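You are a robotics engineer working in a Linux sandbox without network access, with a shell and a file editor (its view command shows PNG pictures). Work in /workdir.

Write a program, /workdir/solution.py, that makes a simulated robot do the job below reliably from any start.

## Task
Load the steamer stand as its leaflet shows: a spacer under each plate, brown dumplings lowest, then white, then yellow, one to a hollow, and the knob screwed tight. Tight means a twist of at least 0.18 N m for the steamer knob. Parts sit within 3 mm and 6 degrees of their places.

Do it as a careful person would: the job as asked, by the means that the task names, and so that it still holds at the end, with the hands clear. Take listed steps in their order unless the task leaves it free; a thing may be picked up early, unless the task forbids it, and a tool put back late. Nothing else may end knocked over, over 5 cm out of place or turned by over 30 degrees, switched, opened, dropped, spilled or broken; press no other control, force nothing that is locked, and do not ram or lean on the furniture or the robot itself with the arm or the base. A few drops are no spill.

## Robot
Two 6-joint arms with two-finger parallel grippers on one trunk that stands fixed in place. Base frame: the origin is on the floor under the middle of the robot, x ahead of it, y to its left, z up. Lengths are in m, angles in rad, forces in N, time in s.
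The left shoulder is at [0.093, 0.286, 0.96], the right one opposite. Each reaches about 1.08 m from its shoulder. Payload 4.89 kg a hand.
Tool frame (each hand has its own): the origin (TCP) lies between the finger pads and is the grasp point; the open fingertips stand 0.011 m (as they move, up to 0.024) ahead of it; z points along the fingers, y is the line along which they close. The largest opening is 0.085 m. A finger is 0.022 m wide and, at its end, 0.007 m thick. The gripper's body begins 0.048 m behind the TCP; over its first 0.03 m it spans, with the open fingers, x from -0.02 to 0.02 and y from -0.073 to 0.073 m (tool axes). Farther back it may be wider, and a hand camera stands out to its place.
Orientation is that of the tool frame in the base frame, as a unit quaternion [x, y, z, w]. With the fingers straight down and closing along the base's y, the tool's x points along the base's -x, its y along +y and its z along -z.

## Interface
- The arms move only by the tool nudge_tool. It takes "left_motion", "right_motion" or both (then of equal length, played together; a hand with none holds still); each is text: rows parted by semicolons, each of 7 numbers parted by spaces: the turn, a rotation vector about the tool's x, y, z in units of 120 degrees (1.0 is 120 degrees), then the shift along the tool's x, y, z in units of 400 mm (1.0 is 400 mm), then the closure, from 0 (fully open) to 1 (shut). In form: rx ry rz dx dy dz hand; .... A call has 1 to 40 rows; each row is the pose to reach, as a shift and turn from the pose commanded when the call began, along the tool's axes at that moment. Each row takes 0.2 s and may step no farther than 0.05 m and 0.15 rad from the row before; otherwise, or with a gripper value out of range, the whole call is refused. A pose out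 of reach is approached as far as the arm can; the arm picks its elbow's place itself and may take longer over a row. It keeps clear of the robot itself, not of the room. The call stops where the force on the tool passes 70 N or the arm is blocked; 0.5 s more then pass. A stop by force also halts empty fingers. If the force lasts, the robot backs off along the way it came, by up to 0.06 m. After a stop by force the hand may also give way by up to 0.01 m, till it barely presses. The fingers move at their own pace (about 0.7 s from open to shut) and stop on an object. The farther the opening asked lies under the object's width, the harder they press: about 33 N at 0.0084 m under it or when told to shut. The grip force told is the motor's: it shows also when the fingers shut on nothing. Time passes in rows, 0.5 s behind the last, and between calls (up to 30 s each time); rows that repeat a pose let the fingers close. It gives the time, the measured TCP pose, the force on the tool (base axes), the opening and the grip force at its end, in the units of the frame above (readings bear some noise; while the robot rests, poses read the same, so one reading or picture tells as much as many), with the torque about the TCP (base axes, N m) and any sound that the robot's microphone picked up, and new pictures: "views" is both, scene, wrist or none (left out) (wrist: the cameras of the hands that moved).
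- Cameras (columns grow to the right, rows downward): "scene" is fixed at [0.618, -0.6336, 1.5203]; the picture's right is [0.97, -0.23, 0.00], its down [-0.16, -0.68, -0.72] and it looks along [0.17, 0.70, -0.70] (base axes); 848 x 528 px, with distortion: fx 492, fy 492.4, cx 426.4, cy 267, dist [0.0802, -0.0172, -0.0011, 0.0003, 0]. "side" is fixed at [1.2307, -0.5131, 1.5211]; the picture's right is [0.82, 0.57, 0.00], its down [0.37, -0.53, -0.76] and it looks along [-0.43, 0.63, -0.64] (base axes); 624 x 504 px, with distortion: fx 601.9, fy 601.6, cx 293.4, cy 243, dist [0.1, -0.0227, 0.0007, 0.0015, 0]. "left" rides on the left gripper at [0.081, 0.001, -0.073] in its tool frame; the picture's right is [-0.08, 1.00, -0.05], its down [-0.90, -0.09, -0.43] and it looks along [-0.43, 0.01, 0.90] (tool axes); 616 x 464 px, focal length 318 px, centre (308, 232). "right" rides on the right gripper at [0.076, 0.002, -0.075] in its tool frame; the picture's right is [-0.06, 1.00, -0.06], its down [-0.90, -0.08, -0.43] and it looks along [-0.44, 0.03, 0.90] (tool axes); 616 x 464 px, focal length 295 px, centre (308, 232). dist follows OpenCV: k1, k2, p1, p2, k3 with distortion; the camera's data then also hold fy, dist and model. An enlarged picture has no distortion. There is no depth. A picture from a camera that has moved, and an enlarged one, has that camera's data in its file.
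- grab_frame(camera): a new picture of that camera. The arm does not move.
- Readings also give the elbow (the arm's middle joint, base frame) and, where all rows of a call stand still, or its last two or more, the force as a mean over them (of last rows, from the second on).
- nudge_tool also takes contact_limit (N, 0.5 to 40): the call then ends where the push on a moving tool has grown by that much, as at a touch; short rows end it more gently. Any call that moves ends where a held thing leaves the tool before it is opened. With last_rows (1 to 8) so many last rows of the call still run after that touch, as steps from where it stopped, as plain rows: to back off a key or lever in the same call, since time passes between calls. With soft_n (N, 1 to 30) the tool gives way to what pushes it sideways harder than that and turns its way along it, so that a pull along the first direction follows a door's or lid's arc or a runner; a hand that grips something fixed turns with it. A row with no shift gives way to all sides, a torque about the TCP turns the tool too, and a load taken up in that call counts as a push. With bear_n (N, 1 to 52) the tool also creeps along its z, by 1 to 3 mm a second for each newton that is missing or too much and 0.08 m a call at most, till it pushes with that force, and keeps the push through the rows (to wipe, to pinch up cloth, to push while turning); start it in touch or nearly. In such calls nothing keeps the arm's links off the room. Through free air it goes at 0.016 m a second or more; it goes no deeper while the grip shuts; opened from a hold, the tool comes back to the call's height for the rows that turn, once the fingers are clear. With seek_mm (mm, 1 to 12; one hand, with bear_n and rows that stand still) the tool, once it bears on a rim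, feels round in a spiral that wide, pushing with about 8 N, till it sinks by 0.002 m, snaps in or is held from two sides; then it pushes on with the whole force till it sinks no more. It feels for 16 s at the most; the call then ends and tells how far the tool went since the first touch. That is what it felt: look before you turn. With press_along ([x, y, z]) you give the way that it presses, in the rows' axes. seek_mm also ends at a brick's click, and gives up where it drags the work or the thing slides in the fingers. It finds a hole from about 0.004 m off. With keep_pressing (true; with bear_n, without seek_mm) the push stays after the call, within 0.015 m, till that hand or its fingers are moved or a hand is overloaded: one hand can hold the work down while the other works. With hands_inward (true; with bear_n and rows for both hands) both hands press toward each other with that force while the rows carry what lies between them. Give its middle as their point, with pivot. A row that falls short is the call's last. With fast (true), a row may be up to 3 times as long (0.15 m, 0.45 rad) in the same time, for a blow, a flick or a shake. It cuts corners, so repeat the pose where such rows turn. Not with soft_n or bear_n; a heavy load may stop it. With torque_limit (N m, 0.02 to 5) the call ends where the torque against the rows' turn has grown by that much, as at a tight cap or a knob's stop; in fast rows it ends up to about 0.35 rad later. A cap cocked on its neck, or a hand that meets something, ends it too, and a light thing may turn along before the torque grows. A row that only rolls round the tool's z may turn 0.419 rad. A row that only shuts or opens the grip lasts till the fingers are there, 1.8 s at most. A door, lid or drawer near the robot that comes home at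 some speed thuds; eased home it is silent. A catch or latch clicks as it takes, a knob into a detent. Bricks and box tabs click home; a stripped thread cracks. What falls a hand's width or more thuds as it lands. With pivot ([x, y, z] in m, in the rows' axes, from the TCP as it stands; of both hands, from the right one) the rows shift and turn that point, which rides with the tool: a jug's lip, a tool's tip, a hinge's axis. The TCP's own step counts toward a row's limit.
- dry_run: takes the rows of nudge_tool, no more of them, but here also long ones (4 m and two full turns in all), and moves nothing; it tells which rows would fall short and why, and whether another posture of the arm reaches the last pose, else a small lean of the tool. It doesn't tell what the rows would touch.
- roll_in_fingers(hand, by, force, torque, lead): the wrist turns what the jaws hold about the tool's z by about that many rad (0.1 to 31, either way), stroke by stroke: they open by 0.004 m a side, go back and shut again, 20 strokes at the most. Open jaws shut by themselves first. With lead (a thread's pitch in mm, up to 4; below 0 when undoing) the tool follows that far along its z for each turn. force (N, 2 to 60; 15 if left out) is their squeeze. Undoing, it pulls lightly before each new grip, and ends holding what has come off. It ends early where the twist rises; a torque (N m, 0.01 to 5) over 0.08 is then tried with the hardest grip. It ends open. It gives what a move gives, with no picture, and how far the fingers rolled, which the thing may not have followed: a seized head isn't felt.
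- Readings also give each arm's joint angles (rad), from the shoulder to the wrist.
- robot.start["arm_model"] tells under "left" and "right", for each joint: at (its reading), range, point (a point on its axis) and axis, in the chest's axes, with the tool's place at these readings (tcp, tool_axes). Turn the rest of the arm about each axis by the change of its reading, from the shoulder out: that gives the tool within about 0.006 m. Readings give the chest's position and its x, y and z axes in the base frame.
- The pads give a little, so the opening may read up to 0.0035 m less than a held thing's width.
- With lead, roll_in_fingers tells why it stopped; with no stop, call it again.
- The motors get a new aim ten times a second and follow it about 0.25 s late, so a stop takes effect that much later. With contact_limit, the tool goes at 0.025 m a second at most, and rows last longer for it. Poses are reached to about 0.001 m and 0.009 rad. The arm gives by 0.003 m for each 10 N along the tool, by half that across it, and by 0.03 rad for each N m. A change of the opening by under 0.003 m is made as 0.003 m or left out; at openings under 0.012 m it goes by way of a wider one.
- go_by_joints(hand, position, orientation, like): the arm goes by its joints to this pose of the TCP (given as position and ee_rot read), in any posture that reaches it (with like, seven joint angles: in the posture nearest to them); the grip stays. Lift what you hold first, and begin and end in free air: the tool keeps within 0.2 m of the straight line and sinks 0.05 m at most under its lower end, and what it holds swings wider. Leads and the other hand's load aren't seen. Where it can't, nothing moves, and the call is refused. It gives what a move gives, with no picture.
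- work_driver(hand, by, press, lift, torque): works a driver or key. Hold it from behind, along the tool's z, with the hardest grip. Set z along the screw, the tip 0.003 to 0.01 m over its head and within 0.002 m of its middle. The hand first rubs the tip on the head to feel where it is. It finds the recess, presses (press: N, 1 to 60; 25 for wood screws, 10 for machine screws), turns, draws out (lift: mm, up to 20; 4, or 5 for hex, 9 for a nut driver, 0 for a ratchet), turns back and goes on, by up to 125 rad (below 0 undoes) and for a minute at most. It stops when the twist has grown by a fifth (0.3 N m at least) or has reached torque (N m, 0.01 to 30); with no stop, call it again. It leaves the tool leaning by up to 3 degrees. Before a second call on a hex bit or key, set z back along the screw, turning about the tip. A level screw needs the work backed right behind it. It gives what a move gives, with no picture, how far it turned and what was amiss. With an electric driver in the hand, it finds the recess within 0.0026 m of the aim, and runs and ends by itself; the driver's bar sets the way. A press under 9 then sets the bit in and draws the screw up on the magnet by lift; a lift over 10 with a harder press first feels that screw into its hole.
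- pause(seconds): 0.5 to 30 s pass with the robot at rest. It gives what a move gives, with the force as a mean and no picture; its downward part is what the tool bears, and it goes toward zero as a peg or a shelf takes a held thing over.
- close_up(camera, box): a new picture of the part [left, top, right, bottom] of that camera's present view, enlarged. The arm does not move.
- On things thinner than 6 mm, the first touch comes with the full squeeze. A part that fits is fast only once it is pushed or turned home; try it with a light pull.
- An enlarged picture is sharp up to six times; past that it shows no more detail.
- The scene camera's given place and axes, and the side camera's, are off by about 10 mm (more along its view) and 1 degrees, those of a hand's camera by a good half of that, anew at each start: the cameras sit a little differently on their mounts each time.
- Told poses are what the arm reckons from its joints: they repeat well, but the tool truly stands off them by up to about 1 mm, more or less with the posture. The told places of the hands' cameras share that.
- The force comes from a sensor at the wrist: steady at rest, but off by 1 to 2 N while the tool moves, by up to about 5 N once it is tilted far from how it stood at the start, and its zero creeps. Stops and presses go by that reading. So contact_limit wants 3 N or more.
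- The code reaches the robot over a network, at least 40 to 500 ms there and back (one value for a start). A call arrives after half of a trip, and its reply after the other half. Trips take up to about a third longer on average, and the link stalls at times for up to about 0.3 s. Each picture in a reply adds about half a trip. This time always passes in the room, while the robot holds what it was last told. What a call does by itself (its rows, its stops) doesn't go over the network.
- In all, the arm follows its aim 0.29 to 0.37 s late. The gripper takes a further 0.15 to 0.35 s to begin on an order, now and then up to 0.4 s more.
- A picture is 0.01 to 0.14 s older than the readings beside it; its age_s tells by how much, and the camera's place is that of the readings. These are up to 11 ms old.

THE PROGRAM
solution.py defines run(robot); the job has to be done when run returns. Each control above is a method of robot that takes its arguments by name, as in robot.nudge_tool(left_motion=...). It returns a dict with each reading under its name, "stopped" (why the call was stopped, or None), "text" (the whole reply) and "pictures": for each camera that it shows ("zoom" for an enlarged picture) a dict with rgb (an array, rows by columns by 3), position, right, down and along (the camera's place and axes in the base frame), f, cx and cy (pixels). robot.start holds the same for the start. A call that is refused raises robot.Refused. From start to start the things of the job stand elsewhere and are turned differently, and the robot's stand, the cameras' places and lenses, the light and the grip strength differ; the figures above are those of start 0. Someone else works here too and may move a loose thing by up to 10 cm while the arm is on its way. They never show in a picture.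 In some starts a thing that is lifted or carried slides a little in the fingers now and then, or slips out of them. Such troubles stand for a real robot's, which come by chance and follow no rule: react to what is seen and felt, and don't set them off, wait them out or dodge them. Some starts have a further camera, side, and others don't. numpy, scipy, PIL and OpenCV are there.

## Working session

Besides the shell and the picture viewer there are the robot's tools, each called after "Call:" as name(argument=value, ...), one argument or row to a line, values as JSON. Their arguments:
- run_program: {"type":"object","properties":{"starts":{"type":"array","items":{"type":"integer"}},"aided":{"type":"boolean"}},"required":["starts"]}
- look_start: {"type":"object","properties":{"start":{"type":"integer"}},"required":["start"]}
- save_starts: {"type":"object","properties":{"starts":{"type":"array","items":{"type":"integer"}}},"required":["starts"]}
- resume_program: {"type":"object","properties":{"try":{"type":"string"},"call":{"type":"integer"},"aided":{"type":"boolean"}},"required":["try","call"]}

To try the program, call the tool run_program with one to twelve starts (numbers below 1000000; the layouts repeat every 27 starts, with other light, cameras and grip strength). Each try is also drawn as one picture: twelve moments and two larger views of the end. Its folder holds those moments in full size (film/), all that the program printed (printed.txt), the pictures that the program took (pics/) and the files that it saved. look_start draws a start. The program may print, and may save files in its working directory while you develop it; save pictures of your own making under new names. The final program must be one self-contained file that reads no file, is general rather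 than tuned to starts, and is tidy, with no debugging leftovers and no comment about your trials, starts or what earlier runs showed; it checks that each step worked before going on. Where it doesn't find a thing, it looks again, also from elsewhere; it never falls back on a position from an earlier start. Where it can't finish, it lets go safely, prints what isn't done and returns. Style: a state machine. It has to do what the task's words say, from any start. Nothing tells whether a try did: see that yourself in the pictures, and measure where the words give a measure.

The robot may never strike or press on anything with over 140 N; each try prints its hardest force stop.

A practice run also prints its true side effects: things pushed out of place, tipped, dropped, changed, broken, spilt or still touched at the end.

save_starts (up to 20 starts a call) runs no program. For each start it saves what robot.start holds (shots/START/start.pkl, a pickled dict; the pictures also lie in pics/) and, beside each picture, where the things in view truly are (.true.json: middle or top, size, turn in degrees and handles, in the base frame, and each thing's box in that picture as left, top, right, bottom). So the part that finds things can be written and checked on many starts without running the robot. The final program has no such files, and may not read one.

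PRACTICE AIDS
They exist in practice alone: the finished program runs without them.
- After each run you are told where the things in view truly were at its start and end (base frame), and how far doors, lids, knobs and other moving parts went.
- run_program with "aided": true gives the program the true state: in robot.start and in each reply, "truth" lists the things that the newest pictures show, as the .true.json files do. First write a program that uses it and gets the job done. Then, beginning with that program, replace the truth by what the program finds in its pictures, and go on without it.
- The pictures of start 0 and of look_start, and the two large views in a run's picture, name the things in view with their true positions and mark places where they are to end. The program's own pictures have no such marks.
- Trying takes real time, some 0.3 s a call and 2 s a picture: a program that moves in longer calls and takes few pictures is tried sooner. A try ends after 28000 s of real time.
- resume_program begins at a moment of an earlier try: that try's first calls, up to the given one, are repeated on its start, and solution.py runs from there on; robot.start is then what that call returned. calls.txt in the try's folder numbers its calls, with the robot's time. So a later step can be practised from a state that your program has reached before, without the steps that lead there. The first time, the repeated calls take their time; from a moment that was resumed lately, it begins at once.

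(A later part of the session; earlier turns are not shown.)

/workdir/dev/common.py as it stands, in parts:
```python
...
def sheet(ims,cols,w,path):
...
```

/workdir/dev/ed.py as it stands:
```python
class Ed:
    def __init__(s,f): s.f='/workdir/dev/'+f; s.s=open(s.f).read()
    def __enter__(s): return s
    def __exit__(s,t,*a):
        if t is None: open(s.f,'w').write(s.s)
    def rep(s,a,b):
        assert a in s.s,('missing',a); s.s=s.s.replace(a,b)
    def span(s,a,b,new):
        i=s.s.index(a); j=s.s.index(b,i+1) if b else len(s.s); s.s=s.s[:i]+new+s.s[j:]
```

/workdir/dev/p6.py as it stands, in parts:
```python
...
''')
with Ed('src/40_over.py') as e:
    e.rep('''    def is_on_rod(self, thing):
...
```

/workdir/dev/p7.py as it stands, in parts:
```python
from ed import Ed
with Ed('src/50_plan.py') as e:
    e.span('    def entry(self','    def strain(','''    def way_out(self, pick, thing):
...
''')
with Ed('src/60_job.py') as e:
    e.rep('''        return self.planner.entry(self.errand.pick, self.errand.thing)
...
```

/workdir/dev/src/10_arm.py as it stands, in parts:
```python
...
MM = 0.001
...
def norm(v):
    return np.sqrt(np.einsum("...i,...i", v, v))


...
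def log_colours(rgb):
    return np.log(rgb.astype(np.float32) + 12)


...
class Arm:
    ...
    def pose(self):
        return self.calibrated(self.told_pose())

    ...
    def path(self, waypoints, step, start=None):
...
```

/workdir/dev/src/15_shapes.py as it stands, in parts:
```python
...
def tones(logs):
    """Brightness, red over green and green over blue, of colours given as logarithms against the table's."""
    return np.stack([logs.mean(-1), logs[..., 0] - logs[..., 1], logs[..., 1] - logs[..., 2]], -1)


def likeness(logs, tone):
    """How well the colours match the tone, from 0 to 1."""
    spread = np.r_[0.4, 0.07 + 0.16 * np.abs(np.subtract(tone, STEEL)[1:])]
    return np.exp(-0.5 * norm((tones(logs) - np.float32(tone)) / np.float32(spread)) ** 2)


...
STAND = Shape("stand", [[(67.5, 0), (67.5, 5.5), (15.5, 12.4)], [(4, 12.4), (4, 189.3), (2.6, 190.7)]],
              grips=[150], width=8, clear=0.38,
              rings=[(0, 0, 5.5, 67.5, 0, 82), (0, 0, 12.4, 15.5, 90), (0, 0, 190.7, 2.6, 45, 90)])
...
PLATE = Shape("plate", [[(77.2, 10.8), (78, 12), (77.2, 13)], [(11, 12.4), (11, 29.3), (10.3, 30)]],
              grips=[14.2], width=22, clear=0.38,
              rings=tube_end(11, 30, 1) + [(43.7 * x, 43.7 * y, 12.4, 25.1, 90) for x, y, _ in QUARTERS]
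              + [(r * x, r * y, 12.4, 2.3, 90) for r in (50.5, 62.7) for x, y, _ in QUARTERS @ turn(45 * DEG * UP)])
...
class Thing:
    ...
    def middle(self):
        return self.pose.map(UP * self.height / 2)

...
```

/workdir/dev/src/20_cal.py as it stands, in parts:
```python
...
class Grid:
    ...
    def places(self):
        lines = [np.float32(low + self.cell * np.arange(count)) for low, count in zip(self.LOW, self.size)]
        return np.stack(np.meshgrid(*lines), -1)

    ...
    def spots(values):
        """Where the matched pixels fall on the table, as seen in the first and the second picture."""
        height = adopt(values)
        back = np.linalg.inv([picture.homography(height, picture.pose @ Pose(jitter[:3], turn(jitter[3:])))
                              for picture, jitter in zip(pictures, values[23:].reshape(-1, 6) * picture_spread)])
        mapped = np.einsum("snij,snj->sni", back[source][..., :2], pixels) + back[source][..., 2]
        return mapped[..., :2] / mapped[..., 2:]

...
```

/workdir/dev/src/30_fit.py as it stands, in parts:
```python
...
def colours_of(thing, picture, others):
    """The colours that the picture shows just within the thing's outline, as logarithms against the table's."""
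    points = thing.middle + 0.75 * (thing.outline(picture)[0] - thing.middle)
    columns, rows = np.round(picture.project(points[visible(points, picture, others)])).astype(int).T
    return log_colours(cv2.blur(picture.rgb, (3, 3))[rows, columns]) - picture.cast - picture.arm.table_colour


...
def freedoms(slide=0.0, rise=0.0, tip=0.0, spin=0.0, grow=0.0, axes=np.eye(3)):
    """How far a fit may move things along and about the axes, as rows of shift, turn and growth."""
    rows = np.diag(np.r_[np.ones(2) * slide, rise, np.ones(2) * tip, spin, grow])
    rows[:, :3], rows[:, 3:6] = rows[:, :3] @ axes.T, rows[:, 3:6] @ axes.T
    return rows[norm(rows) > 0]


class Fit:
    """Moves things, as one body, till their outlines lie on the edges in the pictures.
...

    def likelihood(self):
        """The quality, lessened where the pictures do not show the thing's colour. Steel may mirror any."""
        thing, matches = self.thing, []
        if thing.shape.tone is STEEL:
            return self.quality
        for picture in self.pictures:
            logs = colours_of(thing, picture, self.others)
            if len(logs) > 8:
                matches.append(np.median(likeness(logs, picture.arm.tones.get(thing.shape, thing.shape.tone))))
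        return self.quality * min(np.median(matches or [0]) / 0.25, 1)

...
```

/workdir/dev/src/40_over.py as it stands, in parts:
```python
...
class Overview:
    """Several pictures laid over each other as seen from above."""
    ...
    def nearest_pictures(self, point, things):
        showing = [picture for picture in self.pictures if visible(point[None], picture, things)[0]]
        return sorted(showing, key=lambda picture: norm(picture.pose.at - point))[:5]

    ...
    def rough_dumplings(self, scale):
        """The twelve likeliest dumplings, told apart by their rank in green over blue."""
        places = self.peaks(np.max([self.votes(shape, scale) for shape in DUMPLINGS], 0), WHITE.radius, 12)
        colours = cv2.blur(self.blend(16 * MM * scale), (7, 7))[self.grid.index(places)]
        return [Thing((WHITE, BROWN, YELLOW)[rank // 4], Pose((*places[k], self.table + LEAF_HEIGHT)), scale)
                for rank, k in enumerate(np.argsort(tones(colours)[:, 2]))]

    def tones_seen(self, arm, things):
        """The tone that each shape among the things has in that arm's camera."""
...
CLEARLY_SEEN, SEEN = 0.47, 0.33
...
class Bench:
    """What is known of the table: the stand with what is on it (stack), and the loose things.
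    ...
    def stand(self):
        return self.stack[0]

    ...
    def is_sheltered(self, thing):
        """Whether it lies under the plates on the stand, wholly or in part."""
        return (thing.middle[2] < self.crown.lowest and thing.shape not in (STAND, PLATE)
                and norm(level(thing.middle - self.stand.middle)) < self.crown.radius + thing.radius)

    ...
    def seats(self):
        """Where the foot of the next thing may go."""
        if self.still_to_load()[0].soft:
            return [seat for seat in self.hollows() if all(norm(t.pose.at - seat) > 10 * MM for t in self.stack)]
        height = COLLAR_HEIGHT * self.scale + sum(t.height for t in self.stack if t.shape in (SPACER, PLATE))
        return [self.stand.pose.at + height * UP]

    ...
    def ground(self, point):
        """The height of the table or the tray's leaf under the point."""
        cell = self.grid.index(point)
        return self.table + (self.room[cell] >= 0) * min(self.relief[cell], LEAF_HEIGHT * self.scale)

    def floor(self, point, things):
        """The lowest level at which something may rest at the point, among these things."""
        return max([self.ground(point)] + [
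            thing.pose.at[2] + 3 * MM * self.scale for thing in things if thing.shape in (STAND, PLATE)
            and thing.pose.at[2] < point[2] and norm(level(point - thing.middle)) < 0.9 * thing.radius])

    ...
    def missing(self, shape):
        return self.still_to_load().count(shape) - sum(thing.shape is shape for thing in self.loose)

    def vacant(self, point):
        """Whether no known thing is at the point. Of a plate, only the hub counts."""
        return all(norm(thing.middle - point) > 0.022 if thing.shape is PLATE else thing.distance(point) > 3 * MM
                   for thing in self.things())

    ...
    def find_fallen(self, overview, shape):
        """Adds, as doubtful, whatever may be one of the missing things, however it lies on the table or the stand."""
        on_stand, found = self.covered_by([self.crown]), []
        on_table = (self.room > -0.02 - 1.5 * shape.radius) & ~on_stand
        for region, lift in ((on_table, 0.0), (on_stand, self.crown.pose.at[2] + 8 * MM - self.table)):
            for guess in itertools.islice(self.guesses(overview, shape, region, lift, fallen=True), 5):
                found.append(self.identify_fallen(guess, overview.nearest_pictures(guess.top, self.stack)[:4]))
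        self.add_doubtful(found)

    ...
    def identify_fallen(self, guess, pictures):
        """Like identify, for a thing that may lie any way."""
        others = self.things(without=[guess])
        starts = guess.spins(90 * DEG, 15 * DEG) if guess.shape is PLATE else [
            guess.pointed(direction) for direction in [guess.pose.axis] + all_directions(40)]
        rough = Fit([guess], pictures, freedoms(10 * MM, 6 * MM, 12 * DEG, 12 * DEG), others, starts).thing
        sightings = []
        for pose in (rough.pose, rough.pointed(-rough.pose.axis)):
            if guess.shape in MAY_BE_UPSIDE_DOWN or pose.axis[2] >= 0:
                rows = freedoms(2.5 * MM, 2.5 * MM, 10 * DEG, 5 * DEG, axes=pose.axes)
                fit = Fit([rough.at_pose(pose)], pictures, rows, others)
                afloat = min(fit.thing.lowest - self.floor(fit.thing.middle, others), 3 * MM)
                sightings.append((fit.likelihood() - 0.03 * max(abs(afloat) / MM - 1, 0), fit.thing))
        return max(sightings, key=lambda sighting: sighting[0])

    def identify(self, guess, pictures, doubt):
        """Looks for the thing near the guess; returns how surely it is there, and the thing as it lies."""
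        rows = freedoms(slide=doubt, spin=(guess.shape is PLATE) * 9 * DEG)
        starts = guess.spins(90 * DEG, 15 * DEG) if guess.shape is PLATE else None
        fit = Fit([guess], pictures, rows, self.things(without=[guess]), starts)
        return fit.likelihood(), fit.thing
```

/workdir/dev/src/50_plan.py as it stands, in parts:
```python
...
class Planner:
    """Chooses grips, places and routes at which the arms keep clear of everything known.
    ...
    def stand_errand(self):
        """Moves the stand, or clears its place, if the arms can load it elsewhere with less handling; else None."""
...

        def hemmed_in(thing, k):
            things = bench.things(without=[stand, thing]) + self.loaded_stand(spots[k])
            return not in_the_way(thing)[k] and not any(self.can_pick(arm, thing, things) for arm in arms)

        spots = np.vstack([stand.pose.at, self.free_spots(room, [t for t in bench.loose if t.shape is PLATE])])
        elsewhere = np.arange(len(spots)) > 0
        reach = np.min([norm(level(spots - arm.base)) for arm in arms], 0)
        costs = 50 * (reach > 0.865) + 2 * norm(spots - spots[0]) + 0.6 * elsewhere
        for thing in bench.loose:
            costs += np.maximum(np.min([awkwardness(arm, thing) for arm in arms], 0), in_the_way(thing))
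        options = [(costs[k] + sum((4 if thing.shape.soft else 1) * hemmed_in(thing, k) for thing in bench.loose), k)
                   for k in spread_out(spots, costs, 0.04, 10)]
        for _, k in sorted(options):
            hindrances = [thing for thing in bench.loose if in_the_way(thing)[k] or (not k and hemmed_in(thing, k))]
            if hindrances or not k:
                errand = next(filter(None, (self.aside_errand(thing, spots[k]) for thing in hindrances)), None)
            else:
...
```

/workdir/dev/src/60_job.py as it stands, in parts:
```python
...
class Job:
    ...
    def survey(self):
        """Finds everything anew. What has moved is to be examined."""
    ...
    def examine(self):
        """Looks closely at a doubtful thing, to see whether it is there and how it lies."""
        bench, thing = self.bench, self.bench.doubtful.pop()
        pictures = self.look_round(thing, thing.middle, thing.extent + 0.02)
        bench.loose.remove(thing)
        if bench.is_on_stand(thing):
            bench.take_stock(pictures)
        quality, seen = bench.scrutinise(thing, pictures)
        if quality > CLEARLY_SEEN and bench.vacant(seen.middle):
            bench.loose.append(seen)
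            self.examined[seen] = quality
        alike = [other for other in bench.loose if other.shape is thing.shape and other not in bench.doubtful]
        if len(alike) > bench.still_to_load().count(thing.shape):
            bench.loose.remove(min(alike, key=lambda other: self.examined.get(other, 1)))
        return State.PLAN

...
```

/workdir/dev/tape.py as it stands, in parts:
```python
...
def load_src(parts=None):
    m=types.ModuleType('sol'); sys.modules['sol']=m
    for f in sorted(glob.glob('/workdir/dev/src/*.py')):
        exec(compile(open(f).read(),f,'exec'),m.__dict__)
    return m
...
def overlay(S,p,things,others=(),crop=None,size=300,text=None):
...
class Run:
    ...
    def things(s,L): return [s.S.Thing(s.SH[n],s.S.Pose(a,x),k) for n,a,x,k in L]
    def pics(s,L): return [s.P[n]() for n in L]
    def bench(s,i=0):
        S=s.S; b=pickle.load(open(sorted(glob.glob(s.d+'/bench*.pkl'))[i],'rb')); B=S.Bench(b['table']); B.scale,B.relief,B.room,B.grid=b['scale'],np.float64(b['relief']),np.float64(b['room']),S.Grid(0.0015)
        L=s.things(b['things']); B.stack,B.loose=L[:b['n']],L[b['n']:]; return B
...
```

```bash
cd /workdir/dev; cat >> tape.py <<'EOF'
def groups(T):
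    """n of last frame -> list of n, for runs of grab_frame of one camera"""
    G={}; cur=[]; cam=None
    for n,name,kw,rep in T[1:]:
        c=kw.get('camera') if name=='grab_frame' else None
        if cur and c!=cam: G[cur[-1]]=cur; cur=[]
        if c: cur.append(n)
        cam=c
    if cur: G[cur[-1]]=cur
    return G
def _pics(s,L):
    G=s.__dict__.setdefault('G',groups(s.T)); out=[]
    for n in L:
        p=s.P[n]()
        if len(G.get(n,()))>1: p.rgb=np.mean([s.P[m]().rgb for m in G[n]],0).round().astype(np.uint8)
        if n not in G: p.cast=p.arm.close_up_cast
        out.append(p)
    return out
Run.pics=_pics
def _overview(s,i=0):
    G=groups(s.T); N=int(sorted(glob.glob(s.d+'/bench*.pkl'))[i][-8:-4]); ns=[n for n in G if n<=N]
    ns=[n for n in ns if n>4 or s.T[1][1]!='grab_frame'][:22] if i==0 else ns[-20:]
    return s.S.Overview(s.pics(ns),s.b['table'])
Run.overview=_overview
def _tones(s):
    S=s.S; O=s.overview(0); D=O.rough_dumplings(s.b['scale'])
    for a in s.body.arms:
        a.tones=O.tones_seen(a,D)
        n,kw=[(n,kw) for n,name,kw,rep in s.T if name=='close_up' and kw['camera']==a.name][0]; l,t,r,b=kw['box']
        plain=s.pics([n-1])[0].rgb[t:b,l:r]; e=cv2.resize(s.P[n]().rgb,plain.shape[1::-1],interpolation=cv2.INTER_AREA)
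        a.close_up_cast=np.mean(S.log_colours(e)-S.log_colours(plain),(0,1))
    return O
Run.tones=_tones
EOF
cat > t50.py <<'EOF'
# redo first survey offline and print all identify calls
from tape import *
S=load_src(); ims=[]; np.set_printoptions(precision=2,suppress=True)
R=Run(S,sys.argv[1]); O=R.tones(); B=R.bench(0); f0=S.Bench.identify
for a in R.body.arms: print(a.name,{k.name[:2]:v for k,v in a.tones.items()})
def f(s,g,p,d):
    fit=S.Fit([g],p,S.freedoms(slide=d),s.things(without=[g])); q,t=f0(s,g,p,d)
    print(t.shape.name[:3],'%.2f raw %.2f'%(q,fit.quality),np.round(t.middle,3),len(p),[x.arm.name[0] for x in p])
    if q<0.6 and t.shape is not S.PLATE: ims.extend([overlay(S,x,[t],s.things(),crop=2.2,text='%.2f'%q) for x in (p*5)[:5]])
    return q,t
S.Bench.identify=f; B.survey(O)
print('missing',{s.name:B.missing(s) for s in R.SH.values() if B.missing(s)},[(t.shape.name,t.middle) for t in B.doubtful])
sheet(ims[:30],5,260,'/workdir/pics/a.png')
EOF
python t50.py '041*59'
```

```text
left {'wh': array([ 0.74,  0.17, -0.04], dtype=float32), 'br': array([0.02, 0.41, 0.21], dtype=float32), 'ye': array([0.39, 0.3 , 0.47], dtype=float32)}
right {'wh': array([ 0.82,  0.21, -0.08], dtype=float32), 'br': array([0.07, 0.51, 0.19], dtype=float32), 'ye': array([0.34, 0.36, 0.51], dtype=float32)}
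pla 0.67 raw 0.32 [0.68 0.42 0.75] 5 ['l', 'l', 'l', 'l', 'l']
pla 0.61 raw 0.33 [0.97 0.58 0.75] 5 ['l', 'l', 'l', 'l', 'l']
pla 0.63 raw 0.32 [0.65 0.7  0.75] 3 ['l', 'l', 'l']
bro 0.61 raw 0.61 [0.88 0.01 0.75] 5 ['l', 'l', 'r', 'r', 'l']
bro 0.51 raw 0.51 [ 0.88 -0.13  0.75] 5 ['r', 'r', 'r', 'r', 'r']
bro 0.46 raw 0.46 [ 0.94 -0.12  0.75] 5 ['r', 'r', 'r', 'r', 'l']
bro 0.53 raw 0.53 [ 0.92 -0.04  0.75] 5 ['r', 'r', 'l', 'l', 'r']
bro 0.00 raw 0.58 [ 0.81 -0.15  0.75] 5 ['r', 'r', 'r', 'r', 'r']
bro 0.00 raw 0.47 [ 0.81 -0.07  0.75] 5 ['r', 'r', 'r', 'l', 'r']
bro 0.01 raw 0.56 [ 0.78 -0.03  0.75] 5 ['r', 'r', 'l', 'l', 'r']
bro 0.00 raw 0.43 [0.83 0.03 0.75] 5 ['l', 'l', 'r', 'l', 'r']
bro 0.01 raw 0.51 [ 0.86 -0.09  0.75] 5 ['r', 'r', 'r', 'l', 'r']
bro 0.00 raw 0.42 [ 0.83 -0.02  0.75] 5 ['r', 'r', 'l', 'l', 'r']
whi 0.87 raw 0.87 [0.83 0.04 0.75] 5 ['l', 'l', 'r', 'l', 'r']
whi 0.88 raw 0.88 [ 0.83 -0.03  0.75] 5 ['r', 'r', 'l', 'l', 'r']
whi 0.91 raw 0.91 [ 0.81 -0.07  0.75] 5 ['r', 'r', 'r', 'l', 'r']
whi 0.90 raw 0.90 [ 0.81 -0.15  0.75] 5 ['r', 'r', 'r', 'r', 'r']
yel 0.71 raw 0.71 [ 0.79 -0.03  0.75] 5 ['r', 'r', 'l', 'l', 'r']
yel 0.70 raw 0.70 [ 0.86 -0.09  0.75] 5 ['r', 'r', 'r', 'l', 'r']
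yel 0.71 raw 0.71 [0.87 0.07 0.75] 5 ['l', 'l', 'l', 'r', 'l']
yel 0.65 raw 0.65 [0.78 0.06 0.75] 5 ['l', 'l', 'l', 'r', 'r']
spa 0.67 raw 0.67 [0.73 0.19 0.74] 5 ['l', 'l', 'l', 'l', 'l']
spa 0.64 raw 0.64 [0.68 0.29 0.74] 5 ['l', 'l', 'l', 'l', 'l']
spa 0.69 raw 0.69 [ 0.92 -0.19  0.74] 5 ['r', 'r', 'r', 'r', 'r']
kno 0.52 raw 0.52 [0.86 0.13 0.75] 5 ['l', 'l', 'l', 'l', 'l']
missing {'brown dumpling': 1} []
```

View /workdir/pics/a.png

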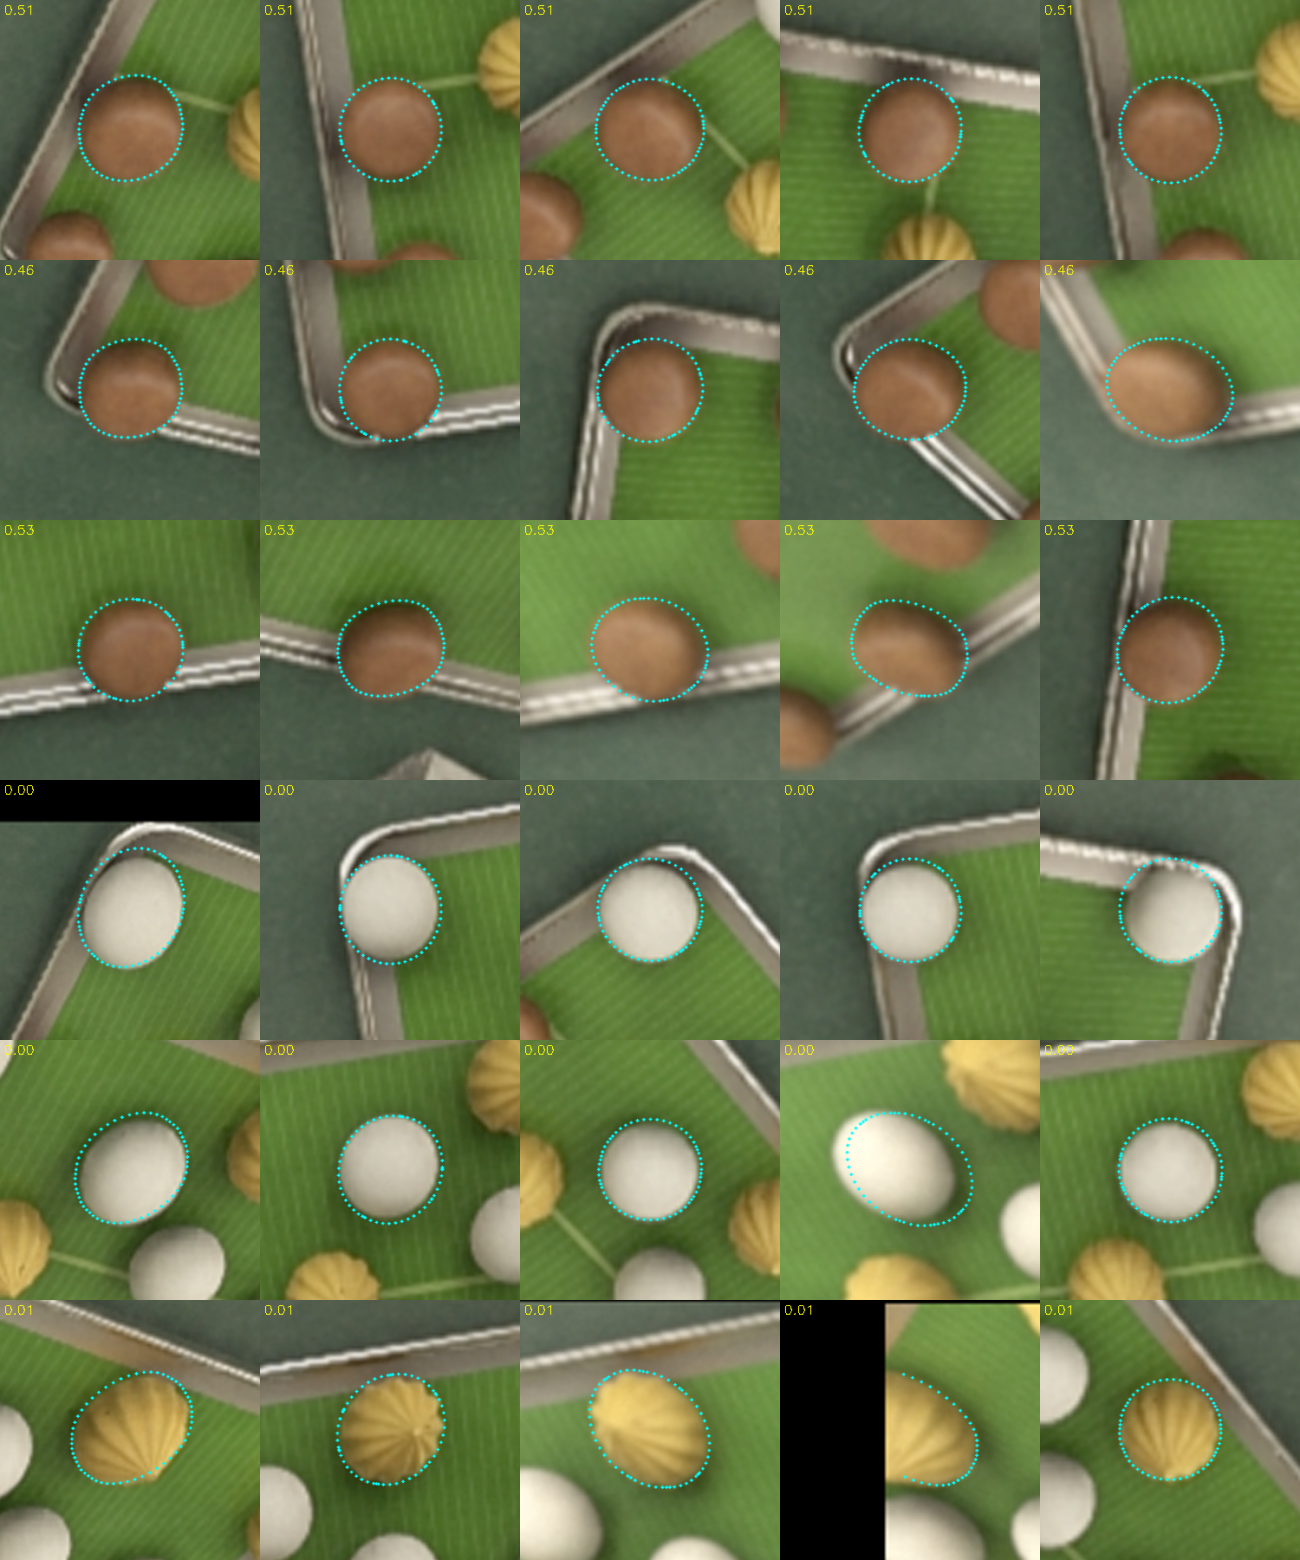

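```bash
cd /workdir/dev; cat > t11.py <<'EOF'
# redo the i-th survey of a run offline:  run:i ...
from tape import *
import time
S=load_src(); ims=[]
for a in sys.argv[1:]:
    d,i=a.split(':'); R=Run(S,d); i=int(i); B=R.bench(i); O=R.tones(); O=R.overview(i) if i else O
    t0=time.time(); f0=S.Bench.identify_fallen; L=[]
    def f(s,g,p):
        q,t=f0(s,g,p); L.append('%s %.2f %s t%.0f fl%.1f'%(t.shape.name[:2],q,np.round(t.middle,3),t.pose.tilt/S.DEG,1e3*(t.lowest-s.floor(t.middle,s.things())))); return q,t
    S.Bench.identify_fallen=f; B.survey(O); S.Bench.identify_fallen=f0
    print(a,'%.0fs'%(time.time()-t0),'missing',{s.name:B.missing(s) for s in R.SH.values() if B.missing(s)},'; '.join(L),'doubtful',[(t.shape.name[:2],np.round(t.middle,3)) for t in B.doubtful])
    for t in B.doubtful: ims+=[overlay(S,p,[t],B.things([t]),crop=2.5,text=a) for p in O.nearest_pictures(t.top,B.stack)[:3]]
if ims: sheet(ims,6,300,'/workdir/pics/a.png')
EOF
python t11.py '041*59:0' '041*59:1'; grep -h scrutinised ../runs/0[34]*/log.txt | awk '{print}' | sort | cut -c1-110 | head -150
```

```text
041*59:0 16s missing {'brown dumpling': 1} br 0.31 [ 0.937 -0.112  0.749] t40 fl-4.4; br -0.34 [0.66  0.668 0.741] t50 fl-12.7; br -0.44 [0.977 0.541 0.738] t61 fl-15.8; br -0.28 [0.648 0.452 0.741] t40 fl-10.8; br -0.30 [1.009 0.586 0.743] t52 fl-10.9; br -0.52 [0.776 0.196 0.735] t76 fl-18.3; br -0.34 [0.869 0.218 0.741] t60 fl-12.7; br -0.28 [0.821 0.171 0.743] t73 fl-10.5; br -0.21 [0.859 0.25  0.745] t60 fl-8.4; br -0.36 [0.856 0.188 0.741] t61 fl-13.3 doubtful []
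041*59:1 16s missing {} br 0.43 [0.616 0.182 0.744] t47 fl-6.3; br -0.14 [1.017 0.598 0.743] t13 fl-5.8; br -0.23 [0.971 0.632 0.742] t28 fl-8.7; br -0.44 [0.977 0.542 0.738] t62 fl-15.7; br -0.40 [0.966 0.623 0.739] t59 fl-14.4; br -0.11 [0.648 0.158 0.78 ] t31 fl-5.0; br -0.10 [0.699 0.135 0.78 ] t32 fl-5.0; br -0.12 [0.608 0.137 0.783] t60 fl-4.9; br -0.36 [0.668 0.083 0.774] t62 fl-13.3; br -0.14 [0.669 0.083 0.776] t10 fl-6.0 doubtful [('br', array([0.616, 0.182, 0.744]))]
    q,t=f(self,guess,pictures); log('  scrutinised',t.shape.name,'q%.2f'%q,len(pictures),'pics tilt %.0f'%(t.p
    q,t=f(self,guess,pictures); log('  scrutinised',t.shape.name,'q%.2f'%q,len(pictures),'pics tilt %.0f'%(t.p
    q,t=f(self,guess,pictures); log('  scrutinised',t.shape.name,'q%.2f'%q,len(pictures),'pics tilt %.0f'%(t.p
    q,t=f(self,guess,pictures); log('  scrutinised',t.shape.name,'q%.2f'%q,len(pictures),'pics tilt %.0f'%(t.p
    q,t=f(self,guess,pictures); log('  scrutinised',t.shape.name,'q%.2f'%q,len(pictures),'pics tilt %.0f'%(t.p
    q,t=f(self,guess,pictures); log('  scrutinised',t.shape.name,'q%.2f'%q,len(pictures),'pics tilt %.0f'%(t.p
  scrutinised brown dumpling q0.42 2 pics tilt 0 
  scrutinised brown dumpling q0.42 3 pics tilt 0 
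  scrutinised brown dumpling q0.44 2 pics tilt 0 
  scrutinised brown dumpling q0.49 3 pics tilt 49 
  scrutinised brown dumpling q0.66 4 pics tilt 18 truth: d=[-0.6  0.8 -0. ] tilt=16
  scrutinised brown dumpling q0.77 5 pics tilt 0 truth: d=[ 0.9  0.  -0.1] tilt=0
  scrutinised brown dumpling q0.85 5 pics tilt 1 truth: d=[0.2 0.4 0.7] tilt=0
  scrutinised brown dumpling q0.86 5 pics tilt 0 truth: d=[-0.1 -0.5  1.2] tilt=0
  scrutinised brown dumpling q0.89 5 pics tilt 0 truth: d=[-0.1 -0.4  0.6] tilt=0
  scrutinised brown dumpling q0.89 5 pics tilt 2 truth: d=[-0.8 -0.1 -0. ] tilt=0
  scrutinised brown dumpling q0.90 5 pics tilt 0 truth: d=[-0.4  0.3  0.1] tilt=0
  scrutinised brown dumpling q0.90 5 pics tilt 0 truth: d=[-0.5  0.1  0.4] tilt=0
  scrutinised brown dumpling q0.90 5 pics tilt 2 truth: d=[-0.   0.   0.9] tilt=180
  scrutinised brown dumpling q0.91 5 pics tilt 0 truth: d=[-0.4  0.1  0.6] tilt=0
  scrutinised brown dumpling q0.92 5 pics tilt 0 truth: d=[ 0.1 -0.6  0.2] tilt=0
  scrutinised brown dumpling q0.94 5 pics tilt 0 truth: d=[-0.2 -0.   0.5] tilt=0
  scrutinised knob q0.56 5 pics tilt 0 
  scrutinised knob q0.79 5 pics tilt 74 
  scrutinised knob q0.80 5 pics tilt 74 
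  scrutinised knob q0.80 5 pics tilt 74 
  scrutinised knob q0.80 5 pics tilt 74 
  scrutinised knob q0.80 5 pics tilt 74 
  scrutinised knob q0.80 5 pics tilt 74 
  scrutinised knob q0.85 5 pics tilt 0 
  scrutinised knob q0.85 5 pics tilt 0 
  scrutinised knob q0.87 5 pics tilt 0 
  scrutinised plate q0.61 5 pics tilt 0 truth: d=[-0.4  0.   0.7] tilt=0
  scrutinised plate q0.61 5 pics tilt 163 truth: d=[-0.5  1.3 -5.8] tilt=17
  scrutinised plate q0.61 5 pics tilt 163 truth: d=[-0.6  1.7 -5.4] tilt=17
  scrutinised plate q0.61 5 pics tilt 163 truth: d=[-0.6  2.5 -5.4] tilt=17
  scrutinised plate q0.61 5 pics tilt 163 truth: d=[-0.9  2.5 -5.2] tilt=17
  scrutinised plate q0.62 5 pics tilt 163 truth: d=[-0.5  1.6 -5.6] tilt=17
  scrutinised plate q0.62 5 pics tilt 163 truth: d=[-0.9  2.4 -5.2] tilt=17
  scrutinised plate q0.62 5 pics tilt 163 truth: d=[-0.9  2.7 -5.4] tilt=17
  scrutinised plate q0.63 5 pics tilt 163 truth: d=[-0.7  2.5 -5.3] tilt=17
  scrutinised plate q0.64 5 pics tilt 0 truth: d=[-0.  -0.4  0.7] tilt=0
  scrutinised plate q0.65 5 pics tilt 0 truth: d=[ 0.4 -0.3  1.1] tilt=0
  scrutinised plate q0.66 5 pics tilt 0 truth: d=[-0.4  0.1 -0.1] tilt=0
  scrutinised plate q0.70 5 pics tilt 0 truth: d=[0.5 0.4 0.8] tilt=0
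  scrutinised spacer q0.19 5 pics tilt 0 
  scrutinised spacer q0.21 5 pics tilt 0 
  scrutinised spacer q0.23 5 pics tilt 0 
  scrutinised spacer q0.23 5 pics tilt 49 
  scrutinised spacer q0.24 5 pics tilt 37 
  scrutinised spacer q0.25 5 pics tilt 0 
  scrutinised spacer q0.25 5 pics tilt 85 
  scrutinised spacer q0.26 5 pics tilt 0 
  scrutinised spacer q0.29 5 pics tilt 0 
  scrutinised spacer q0.29 5 pics tilt 0 
  scrutinised spacer q0.30 5 pics tilt 0 
  scrutinised spacer q0.30 5 pics tilt 0 
  scrutinised spacer q0.31 5 pics tilt 0 
  scrutinised spacer q0.33 5 pics tilt 0 
  scrutinised spacer q0.37 5 pics tilt 0 
  scrutinised spacer q0.38 5 pics tilt 52 
  scrutinised spacer q0.39 5 pics tilt 0 
  scrutinised spacer q0.63 5 pics tilt 0 truth: d=[-0.2  0.5 -0.1] tilt=0
  scrutinised spacer q0.72 5 pics tilt 0 truth: d=[ 1.   0.5 -0.3] tilt=0
  scrutinised spacer q0.75 5 pics tilt 90 truth: d=[0.2 0.5 0.3] tilt=90
  scrutinised spacer q0.76 5 pics tilt 0 truth: d=[ 1.  -0.2 -0.3] tilt=0
  scrutinised spacer q0.76 5 pics tilt 90 truth: d=[0.2 0.6 0.3] tilt=90
  scrutinised spacer q0.76 5 pics tilt 90 truth: d=[0.3 0.6 0.2] tilt=90
  scrutinised spacer q0.77 5 pics tilt 0 truth: d=[ 1.2  0.3 -0.3] tilt=0
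  scrutinised spacer q0.77 5 pics tilt 90 truth: d=[0.2 0.6 0.3] tilt=90
  scrutinised spacer q0.77 5 pics tilt 90 truth: d=[0.2 0.7 0.3] tilt=90
  scrutinised spacer q0.81 5 pics tilt 90 truth: d=[-0.2  0.4  0.4] tilt=90
  scrutinised spacer q0.84 5 pics tilt 0 truth: d=[-0.5  0.1  0.4] tilt=0
  scrutinised spacer q0.85 5 pics tilt 0 truth: d=[ 0.1 -0.1  0.1] tilt=0
  scrutinised spacer q0.85 5 pics tilt 0 truth: d=[-0.3 -0.8 -0. ] tilt=180
  scrutinised spacer q0.87 5 pics tilt 0 truth: d=[-0.  -0.1  0.3] tilt=0
  scrutinised spacer q0.88 5 pics tilt 0 truth: d=[ 0.3 -0.3 -0.1] tilt=0
  scrutinised spacer q0.89 5 pics tilt 0 truth: d=[-0.5  0.5  0.1] tilt=0
  scrutinised spacer q0.90 5 pics tilt 0 truth: d=[-0.   0.3 -3.9] tilt=180
  scrutinised spacer q0.90 5 pics tilt 0 truth: d=[-0.  -0.4 -0.5] tilt=0
  scrutinised white dumpling q0.18 4 pics tilt 0 
  scrutinised white dumpling q0.19 4 pics tilt 0 
  scrutinised white dumpling q0.22 4 pics tilt 0 
  scrutinised white dumpling q0.23 4 pics tilt 0 
  scrutinised white dumpling q0.24 3 pics tilt 143 
  scrutinised white dumpling q0.28 4 pics tilt 0 
  scrutinised white dumpling q0.28 5 pics tilt 0 
  scrutinised white dumpling q0.28 5 pics tilt 0 
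  scrutinised white dumpling q0.29 5 pics tilt 0 
  scrutinised white dumpling q0.32 4 pics tilt 0 
  scrutinised white dumpling q0.33 4 pics tilt 0 
  scrutinised white dumpling q0.39 5 pics tilt 0 
  scrutinised white dumpling q0.40 5 pics tilt 0 
  scrutinised white dumpling q0.40 5 pics tilt 79 
  scrutinised white dumpling q0.41 5 pics tilt 0 
  scrutinised white dumpling q0.41 5 pics tilt 80 
  scrutinised white dumpling q0.42 5 pics tilt 0 
  scrutinised white dumpling q0.51 5 pics tilt 0 
  scrutinised white dumpling q0.55 5 pics tilt 0 
  scrutinised white dumpling q0.77 5 pics tilt 106 truth: d=[-1.2 -0.1 -1.2] tilt=0
  scrutinised white dumpling q0.79 5 pics tilt 44 truth: d=[-0.7 -0.5  0.6] tilt=70
  scrutinised white dumpling q0.80 5 pics tilt 43 truth: d=[-0.5  0.3  0. ] tilt=4
  scrutinised white dumpling q0.83 5 pics tilt 108 truth: d=[ 0.5 -0.4 -0.2] tilt=117
  scrutinised white dumpling q0.86 5 pics tilt 108 truth: d=[ 0.2 -0.1  0.1] tilt=117
  scrutinised white dumpling q0.88 5 pics tilt 75 truth: d=[ 0.5 -0.1 -0.1] tilt=70
  scrutinised white dumpling q0.89 5 pics tilt 60 truth: d=[0.3 0.7 0.8] tilt=70
  scrutinised white dumpling q0.89 5 pics tilt 67 truth: d=[0.4 0.2 0.2] tilt=70
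  scrutinised white dumpling q0.90 5 pics tilt 111 truth: d=[ 0.7 -0.1  0.8] tilt=117
  scrutinised white dumpling q0.90 5 pics tilt 73 truth: d=[-0.4  0.  -0.2] tilt=70
  scrutinised white dumpling q0.92 4 pics tilt 83 truth: d=[-0.9 -0.2 -0.5] tilt=70
  scrutinised white dumpling q0.92 5 pics tilt 10 truth: d=[ 0.1 -0.4  1.1] tilt=70
  scrutinised white dumpling q0.92 5 pics tilt 8 truth: d=[-0.4  0.3 -0.1] tilt=0
  scrutinised white dumpling q0.93 5 pics tilt 153 truth: d=[-0.1  0.2  0.4] tilt=157
  scrutinised white dumpling q0.95 5 pics tilt 0 truth: d=[ 0.  -0.8 -0.2] tilt=0
  scrutinised white dumpling q0.97 5 pics tilt 0 truth: d=[ 0.5 -0.7  0.8] tilt=0
  scrutinised white dumpling q0.99 5 pics tilt 0 truth: d=[ 0.  -0.5  0.1] tilt=0
  scrutinised white dumpling q0.99 5 pics tilt 0 truth: d=[ 0.1  0.1 -0.4] tilt=0
  scrutinised white dumpling q0.99 5 pics tilt 0 truth: d=[ 0.2  0.2 -0.3] tilt=0
  scrutinised white dumpling q0.99 5 pics tilt 0 truth: d=[-0.3  0.2 -0.3] tilt=0
  scrutinised white dumpling q0.99 5 pics tilt 0 truth: d=[-0.5  0.2 -0.4] tilt=0
  scrutinised white dumpling q1.00 5 pics tilt 0 truth: d=[ 0.6 -0.   0.8] tilt=0
  scrutinised white dumpling q1.00 5 pics tilt 0 truth: d=[0.1 0.2 0.1] tilt=0
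  scrutinised yellow dumpling q0.29 2 pics tilt 87 
  scrutinised yellow dumpling q0.32 2 pics tilt 0 
  scrutinised yellow dumpling q0.33 4 pics tilt 76 
  scrutinised yellow dumpling q0.36 2 pics tilt 0 
  scrutinised yellow dumpling q0.77 5 pics tilt 59 
  scrutinised yellow dumpling q0.79 5 pics tilt 130 
  scrutinised yellow dumpling q0.79 5 pics tilt 57 
  scrutinised yellow dumpling q0.80 5 pics tilt 0 
  scrutinised yellow dumpling q0.81 4 pics tilt 57 
  scrutinised yellow dumpling q0.81 5 pics tilt 0 
  scrutinised yellow dumpling q0.81 5 pics tilt 0 
  scrutinised yellow dumpling q0.81 5 pics tilt 0 truth: d=[ 0.3  0.5 -0.2] tilt=0
  scrutinised yellow dumpling q0.82 4 pics tilt 58 
  scrutinised yellow dumpling q0.82 5 pics tilt 0 
  scrutinised yellow dumpling q0.82 5 pics tilt 0 
  scrutinised yellow dumpling q0.82 5 pics tilt 0 
  scrutinised yellow dumpling q0.82 5 pics tilt 1 
  scrutinised yellow dumpling q0.82 5 pics tilt 129 
  scrutinised yellow dumpling q0.83 5 pics tilt 0 
  scrutinised yellow dumpling q0.83 5 pics tilt 0 
  scrutinised yellow dumpling q0.83 5 pics tilt 0 truth: d=[ 0.  -0.5 -0.2] tilt=0
  scrutinised yellow dumpling q0.83 5 pics tilt 57 
  scrutinised yellow dumpling q0.84 5 pics tilt 0 truth: d=[-0.  -0.3  0.2] tilt=0
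  scrutinised yellow dumpling q0.85 5 pics tilt 0 truth: d=[-0.   0.5 -0.5] tilt=0
  scrutinised yellow dumpling q0.85 5 pics tilt 108 
  scrutinised yellow dumpling q0.86 5 pics tilt 0 
  scrutinised yellow dumpling q0.86 5 pics tilt 0 
  scrutinised yellow dumpling q0.86 5 pics tilt 0 
```

```bash
cd /workdir/dev; cat > t51.py <<'EOF'
# tones of best fits per picture set in a state
from tape import *
S=load_src(); np.set_printoptions(precision=2,suppress=True,linewidth=200)
for d in sorted(glob.glob('/workdir/runs/'+sys.argv[1])):
    R=Run(S,d); G={}
    for f in R.fits.values():
        if f['state']=='examine' and f['pics'] and 'dump' in f['things'][0][0]: G.setdefault(tuple(f['pics']),[]).append(f)
    if not G: continue
    R.tones()
    for k,L in G.items():
        f=max(L,key=lambda f:f['q']); t=R.things(f['out'])[0]; O=R.things(f['others']); out=[]
        r=np.linalg.norm((t.middle-O[0].middle)[:2])
        if r>0.1 and f['q']>0.6: continue
        for p in R.pics(k):
            c=S.colours_of(t,p,O)
            if len(c)>8: out.append('%s %.2f'%(np.median(S.tones(c),0)-p.arm.tones[t.shape],np.median(S.likeness(c,p.arm.tones[t.shape]))))
        print(R.name,t.shape.name[:3],'q%.2f r%.0f z%.0f'%(f['q'],r*1e3,1e3*(t.middle[2]-R.b['table'])),' '.join(out))
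EOF
python t51.py '041*'
```

```text
59 bro q0.88 r78 z10 [-0.48  0.   -0.09] 0.34 [-0.33  0.03 -0.02] 0.39 [-0.19  0.06  0.02] 0.50 [-0.2   0.07  0.04] 0.57 [-0.41  0.06 -0.  ] 0.48
59 whi q0.29 r54 z98 [-0.24  0.04  0.03] 0.48 [-0.22  0.01 -0.03] 0.70 [-0.42  0.03  0.04] 0.43 [-0.51  0.02  0.05] 0.34 [ 0.17 -0.05 -0.17] 0.05
59 whi q0.41 r445 z15 [-0.08  0.02 -0.04] 0.78 [-0.19  0.01 -0.03] 0.75 [-0.44  0.02  0.  ] 0.52 [-0.2   0.01 -0.02] 0.82 [-0.21  0.02 -0.02] 0.81
59 whi q0.25 r51 z17 [-0.41 -0.02  0.05] 0.33 [-0.7   0.02  0.05] 0.17 [-0.83  0.    0.06] 0.08 [ 0.17 -0.04 -0.17] 0.05
59 whi q0.33 r55 z18 [-0.64  0.01  0.03] 0.17 [-0.61  0.02  0.06] 0.21 [-0.95  0.02  0.09] 0.02 [-0.37  0.02  0.04] 0.55
59 whi q0.40 r445 z15 [-0.18  0.01 -0.03] 0.73 [-0.12  0.01 -0.04] 0.79 [-0.48  0.03  0.  ] 0.44 [-0.25  0.02 -0.02] 0.76 [-0.28  0.01 -0.02] 0.70
59 whi q0.29 r523 z8 [-0.34  0.02 -0.01] 0.66 [ 0.01  0.01 -0.05] 0.39 [-0.18 -0.02  0.  ] 0.35 [-0.32  0.01 -0.02] 0.62 [-0.31  0.01 -0.01] 0.67
59 whi q0.39 r445 z15 [-0.15  0.01 -0.03] 0.76 [-0.13  0.01 -0.04] 0.79 [-0.5   0.02  0.01] 0.42 [-0.24  0.02 -0.02] 0.78 [-0.22  0.01 -0.02] 0.81
59 whi q0.38 r46 z6 [-0.63 -0.03  0.06] 0.15 [-0.96  0.02  0.08] 0.03 [-0.69 -0.01  0.07] 0.17 [ 0.17 -0.05 -0.16] 0.05
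59 whi q0.41 r445 z15 [-0.08  0.01 -0.04] 0.79 [-0.18  0.01 -0.04] 0.75 [-0.38  0.02  0.  ] 0.60 [-0.23  0.01 -0.02] 0.79 [-0.29  0.01 -0.02] 0.71
59 whi q0.33 r56 z16 [-0.62 -0.05  0.03] 0.12 [-0.49  0.02  0.05] 0.34 [-0.88  0.02  0.08] 0.04 [-0.37  0.02  0.04] 0.51
59 whi q0.38 r47 z7 [-0.64 -0.03  0.06] 0.13 [-0.92  0.01  0.08] 0.03 [-0.82 -0.02  0.07] 0.08 [ 0.16 -0.05 -0.14] 0.10
59 whi q0.39 r445 z15 [-0.1   0.01 -0.03] 0.78 [-0.06  0.02 -0.03] 0.79 [-0.42  0.02  0.  ] 0.54 [-0.31  0.01 -0.02] 0.71 [-0.35  0.02 -0.02] 0.62
59 whi q0.33 r47 z7 [-0.53 -0.01  0.06] 0.27 [-0.79  0.02  0.07] 0.08 [-0.81 -0.01  0.07] 0.08 [ 0.17 -0.05 -0.16] 0.05
59 whi q0.39 r61 z21 [-0.61  0.02  0.06] 0.20 [-0.76  0.02  0.07] 0.09 [-0.43  0.01  0.08] 0.21
59 whi q0.34 r521 z8 [-0.22  0.02 -0.01] 0.79 [-0.11  0.01 -0.05] 0.33 [-0.24 -0.01  0.01] 0.30 [-0.42  0.01  0.01] 0.55 [-0.34  0.01 -0.  ] 0.69
59 whi q0.39 r445 z15 [-0.15  0.01 -0.03] 0.79 [-0.16  0.02 -0.04] 0.77 [-0.52  0.03  0.01] 0.39 [-0.19  0.01 -0.02] 0.82 [-0.29  0.01 -0.02] 0.70
59 whi q0.36 r46 z7 [-0.57 -0.01  0.06] 0.27 [-0.89  0.02  0.08] 0.04 [-0.73 -0.01  0.07] 0.12 [ 0.16 -0.05 -0.13] 0.15
60 bro q0.85 r87 z12 [-0.28  0.02 -0.06] 0.46 [-0.26  0.04 -0.  ] 0.59 [-0.14  0.04  0.  ] 0.77 [-0.26  0.03 -0.02] 0.64 [-0.71 -0.02 -0.11] 0.12
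61 bro q0.45 r830 z23 [ 0.19 -0.11 -0.03] 0.58 [ 0.26 -0.11 -0.02] 0.51
61 bro q0.55 r860 z36 [-0.07 -0.06  0.05] 0.80 [ 0.16 -0.48 -0.34] 0.00
61 bro q0.41 r840 z12 [-0.12 -0.05  0.05] 0.78 [-0.19 -0.04  0.07] 0.73
61 bro q0.47 r897 z15 [-0.71 -0.05 -0.32] 0.01 [ 0.23 -0.48 -0.32] 0.00
61 bro q0.89 r63 z18 [-0.47  0.1   0.04] 0.22 [-0.47  0.09  0.12] 0.14 [-0.42  0.11  0.11] 0.19 [-0.58  0.04 -0.01] 0.22
61 yel q0.69 r65 z26 [-0.48  0.05  0.13] 0.16 [-0.68  0.05  0.11] 0.13 [-0.66  0.04  0.1 ] 0.15 [-0.51  0.02  0.1 ] 0.13
61 yel q0.88 r83 z14 [-0.19  0.03  0.15] 0.39 [-0.33  0.04  0.14] 0.33 [-0.18  0.04  0.19] 0.31 [-0.04  0.02  0.13] 0.60 [-0.17  0.01  0.12] 0.40
```

```bash
cd /workdir/dev; rm -rf src_bak6; cp -r src src_bak6; cat > /tmp/e.py <<'EOF'
import sys; sys.path.insert(0,'/workdir/dev')
from ed import *
with Ed('src/30_fit.py') as e:
    e.rep('def likelihood(self):','def likelihood(self, shaded):')
    e.rep('logs = colours_of(thing, picture, self.others)\n','logs = colours_of(thing, picture, self.others) + 0.4 * shaded\n')
with Ed('src/40_over.py') as e:
    e.rep('''                found.append(self.identify_fallen(guess, overview.nearest_pictures(guess.top, self.stack)[:4]))
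''','''                pictures = overview.nearest_pictures(guess.top, self.stack)[:4]
                found += [self.identify_fallen(guess, pictures), self.identify(guess, pictures, 8 * MM)]
''')
    e.rep('''                sightings.append((fit.likelihood() - 0.03 * max(abs(afloat) / MM - 1, 0), fit.thing))
''','''                quality = fit.likelihood(self.is_sheltered(fit.thing)) - 0.03 * max(abs(afloat) / MM - 1, 0)
                sightings.append((quality, fit.thing))
''')
    e.rep('return fit.likelihood(), fit.thing','return fit.likelihood(self.is_sheltered(fit.thing)), fit.thing')
    e.rep('''        return max([self.ground(point)] + [
            thing.pose.at[2] + 3 * MM * self.scale for thing in things if thing.shape in (STAND, PLATE)
''','''        heights = {STAND: 6 * MM, PLATE: 3 * MM}
        return max([self.ground(point)] + [
            thing.pose.at[2] + heights[thing.shape] * self.scale for thing in things if thing.shape in heights
''')
with Ed('src/50_plan.py') as e:
    e.rep('''        costs = 50 * (reach > 0.865) + 2 * norm(spots - spots[0]) + 0.6 * elsewhere
''','''        to_edge = spots[:, 0] - bench.grid.places[bench.room > 0][:, 0].min()
        costs = 50 * (reach > 0.865) + 2 * norm(spots - spots[0]) + 0.6 * elsewhere + 6 * np.maximum(0.2 - to_edge, 0)
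''')
with Ed('src/60_job.py') as e:
    e.rep('if quality > CLEARLY_SEEN and bench.vacant(seen.middle):','if quality > max(CLEARLY_SEEN, thing.shape.clear - 0.04) and bench.vacant(seen.middle):')
EOF
python /tmp/e.py; cat > t52.py <<'EOF'
from tape import *
S=load_src(); seen=set()
for d in sorted(glob.glob('/workdir/runs/0[34]*'))[::-1]:
    k=int(d.split('start')[-1].split('_')[0])%27
    if k in seen or not glob.glob(d+'/bench*.pkl'): continue
    seen.add(k)
    R=Run(S,d); B=R.bench(0); P=S.Planner(R.body,B); front=B.grid.places[B.room>0][:,0].min()
    e=P.stand_errand()
    print(R.name,'front %.3f'%front,'stand',np.round(B.stand.pose.at[:2],2),e and (e.thing.shape.name,np.round(e.seats[0][:2],2)),flush=True)
EOF
python t52.py; python t11.py '041*59:0' '041*59:1' | sed 's/br .*doubt//'
```

```text
62 front 0.420 stand [0.94 0.04] ('stand', array([ 0.89, -0.51]))
61 front 0.420 stand [0.96 0.09] ('stand', array([0.7 , 0.05]))
60 front 0.420 stand [0.81 0.06] ('stand', array([0.76, 0.05]))
59 front 0.486 stand [0.82 0.22] ('stand', array([0.67, 0.12]))
58 front 0.599 stand [0.79 0.05] ('stand', array([0.79, 0.  ]))
57 front 0.420 stand [ 0.71 -0.12] ('knob', array([ 0.62, -0.27]))
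56 front 0.420 stand [0.85 0.02] ('stand', array([ 0.67, -0.04]))
55 front 0.420 stand [0.96 0.04] ('spacer', array([0.64, 0.02]))
50 front 0.479 stand [0.9  0.25] ('stand', array([0.86, 0.18]))
49 front 0.420 stand [ 0.75 -0.08] None
54 front 0.420 stand [0.91 0.29] ('stand', array([0.89, 0.3 ]))
51 front 0.420 stand [ 0.86 -0.07] ('stand', array([ 0.73, -0.15]))
53 front 0.420 stand [0.78 0.1 ] ('stand', array([0.73, 0.09]))
52 front 0.458 stand [ 0.88 -0.  ] ('stand', array([0.74, 0.08]))
48 front 0.420 stand [ 0.86 -0.11] ('stand', array([ 0.83, -0.1 ]))
47 front 0.420 stand [0.98 0.1 ] ('spacer', array([ 0.7 , -0.12]))
46 front 0.420 stand [ 0.85 -0.01] ('stand', array([ 0.8 , -0.03]))
45 front 0.420 stand [0.85 0.03] ('stand', array([0.79, 0.  ]))
44 front 0.420 stand [0.85 0.05] ('stand', array([0.76, 0.05]))
43 front 0.477 stand [0.86 0.03] ('stand', array([0.76, 0.03]))
42 front 0.579 stand [0.93 0.03] ('stand', array([0.77, 0.  ]))
14 front 0.420 stand [ 0.84 -0.07] ('stand', array([ 0.8 , -0.06]))
12 front 0.420 stand [0.94 0.11] ('stand', array([ 0.8 , -0.03]))
041*59:0 17s missing {} ful [('br', array([ 0.936, -0.115,  0.748]))]
041*59:1 16s missing {} ful [('br', array([0.616, 0.181, 0.744]))]
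```

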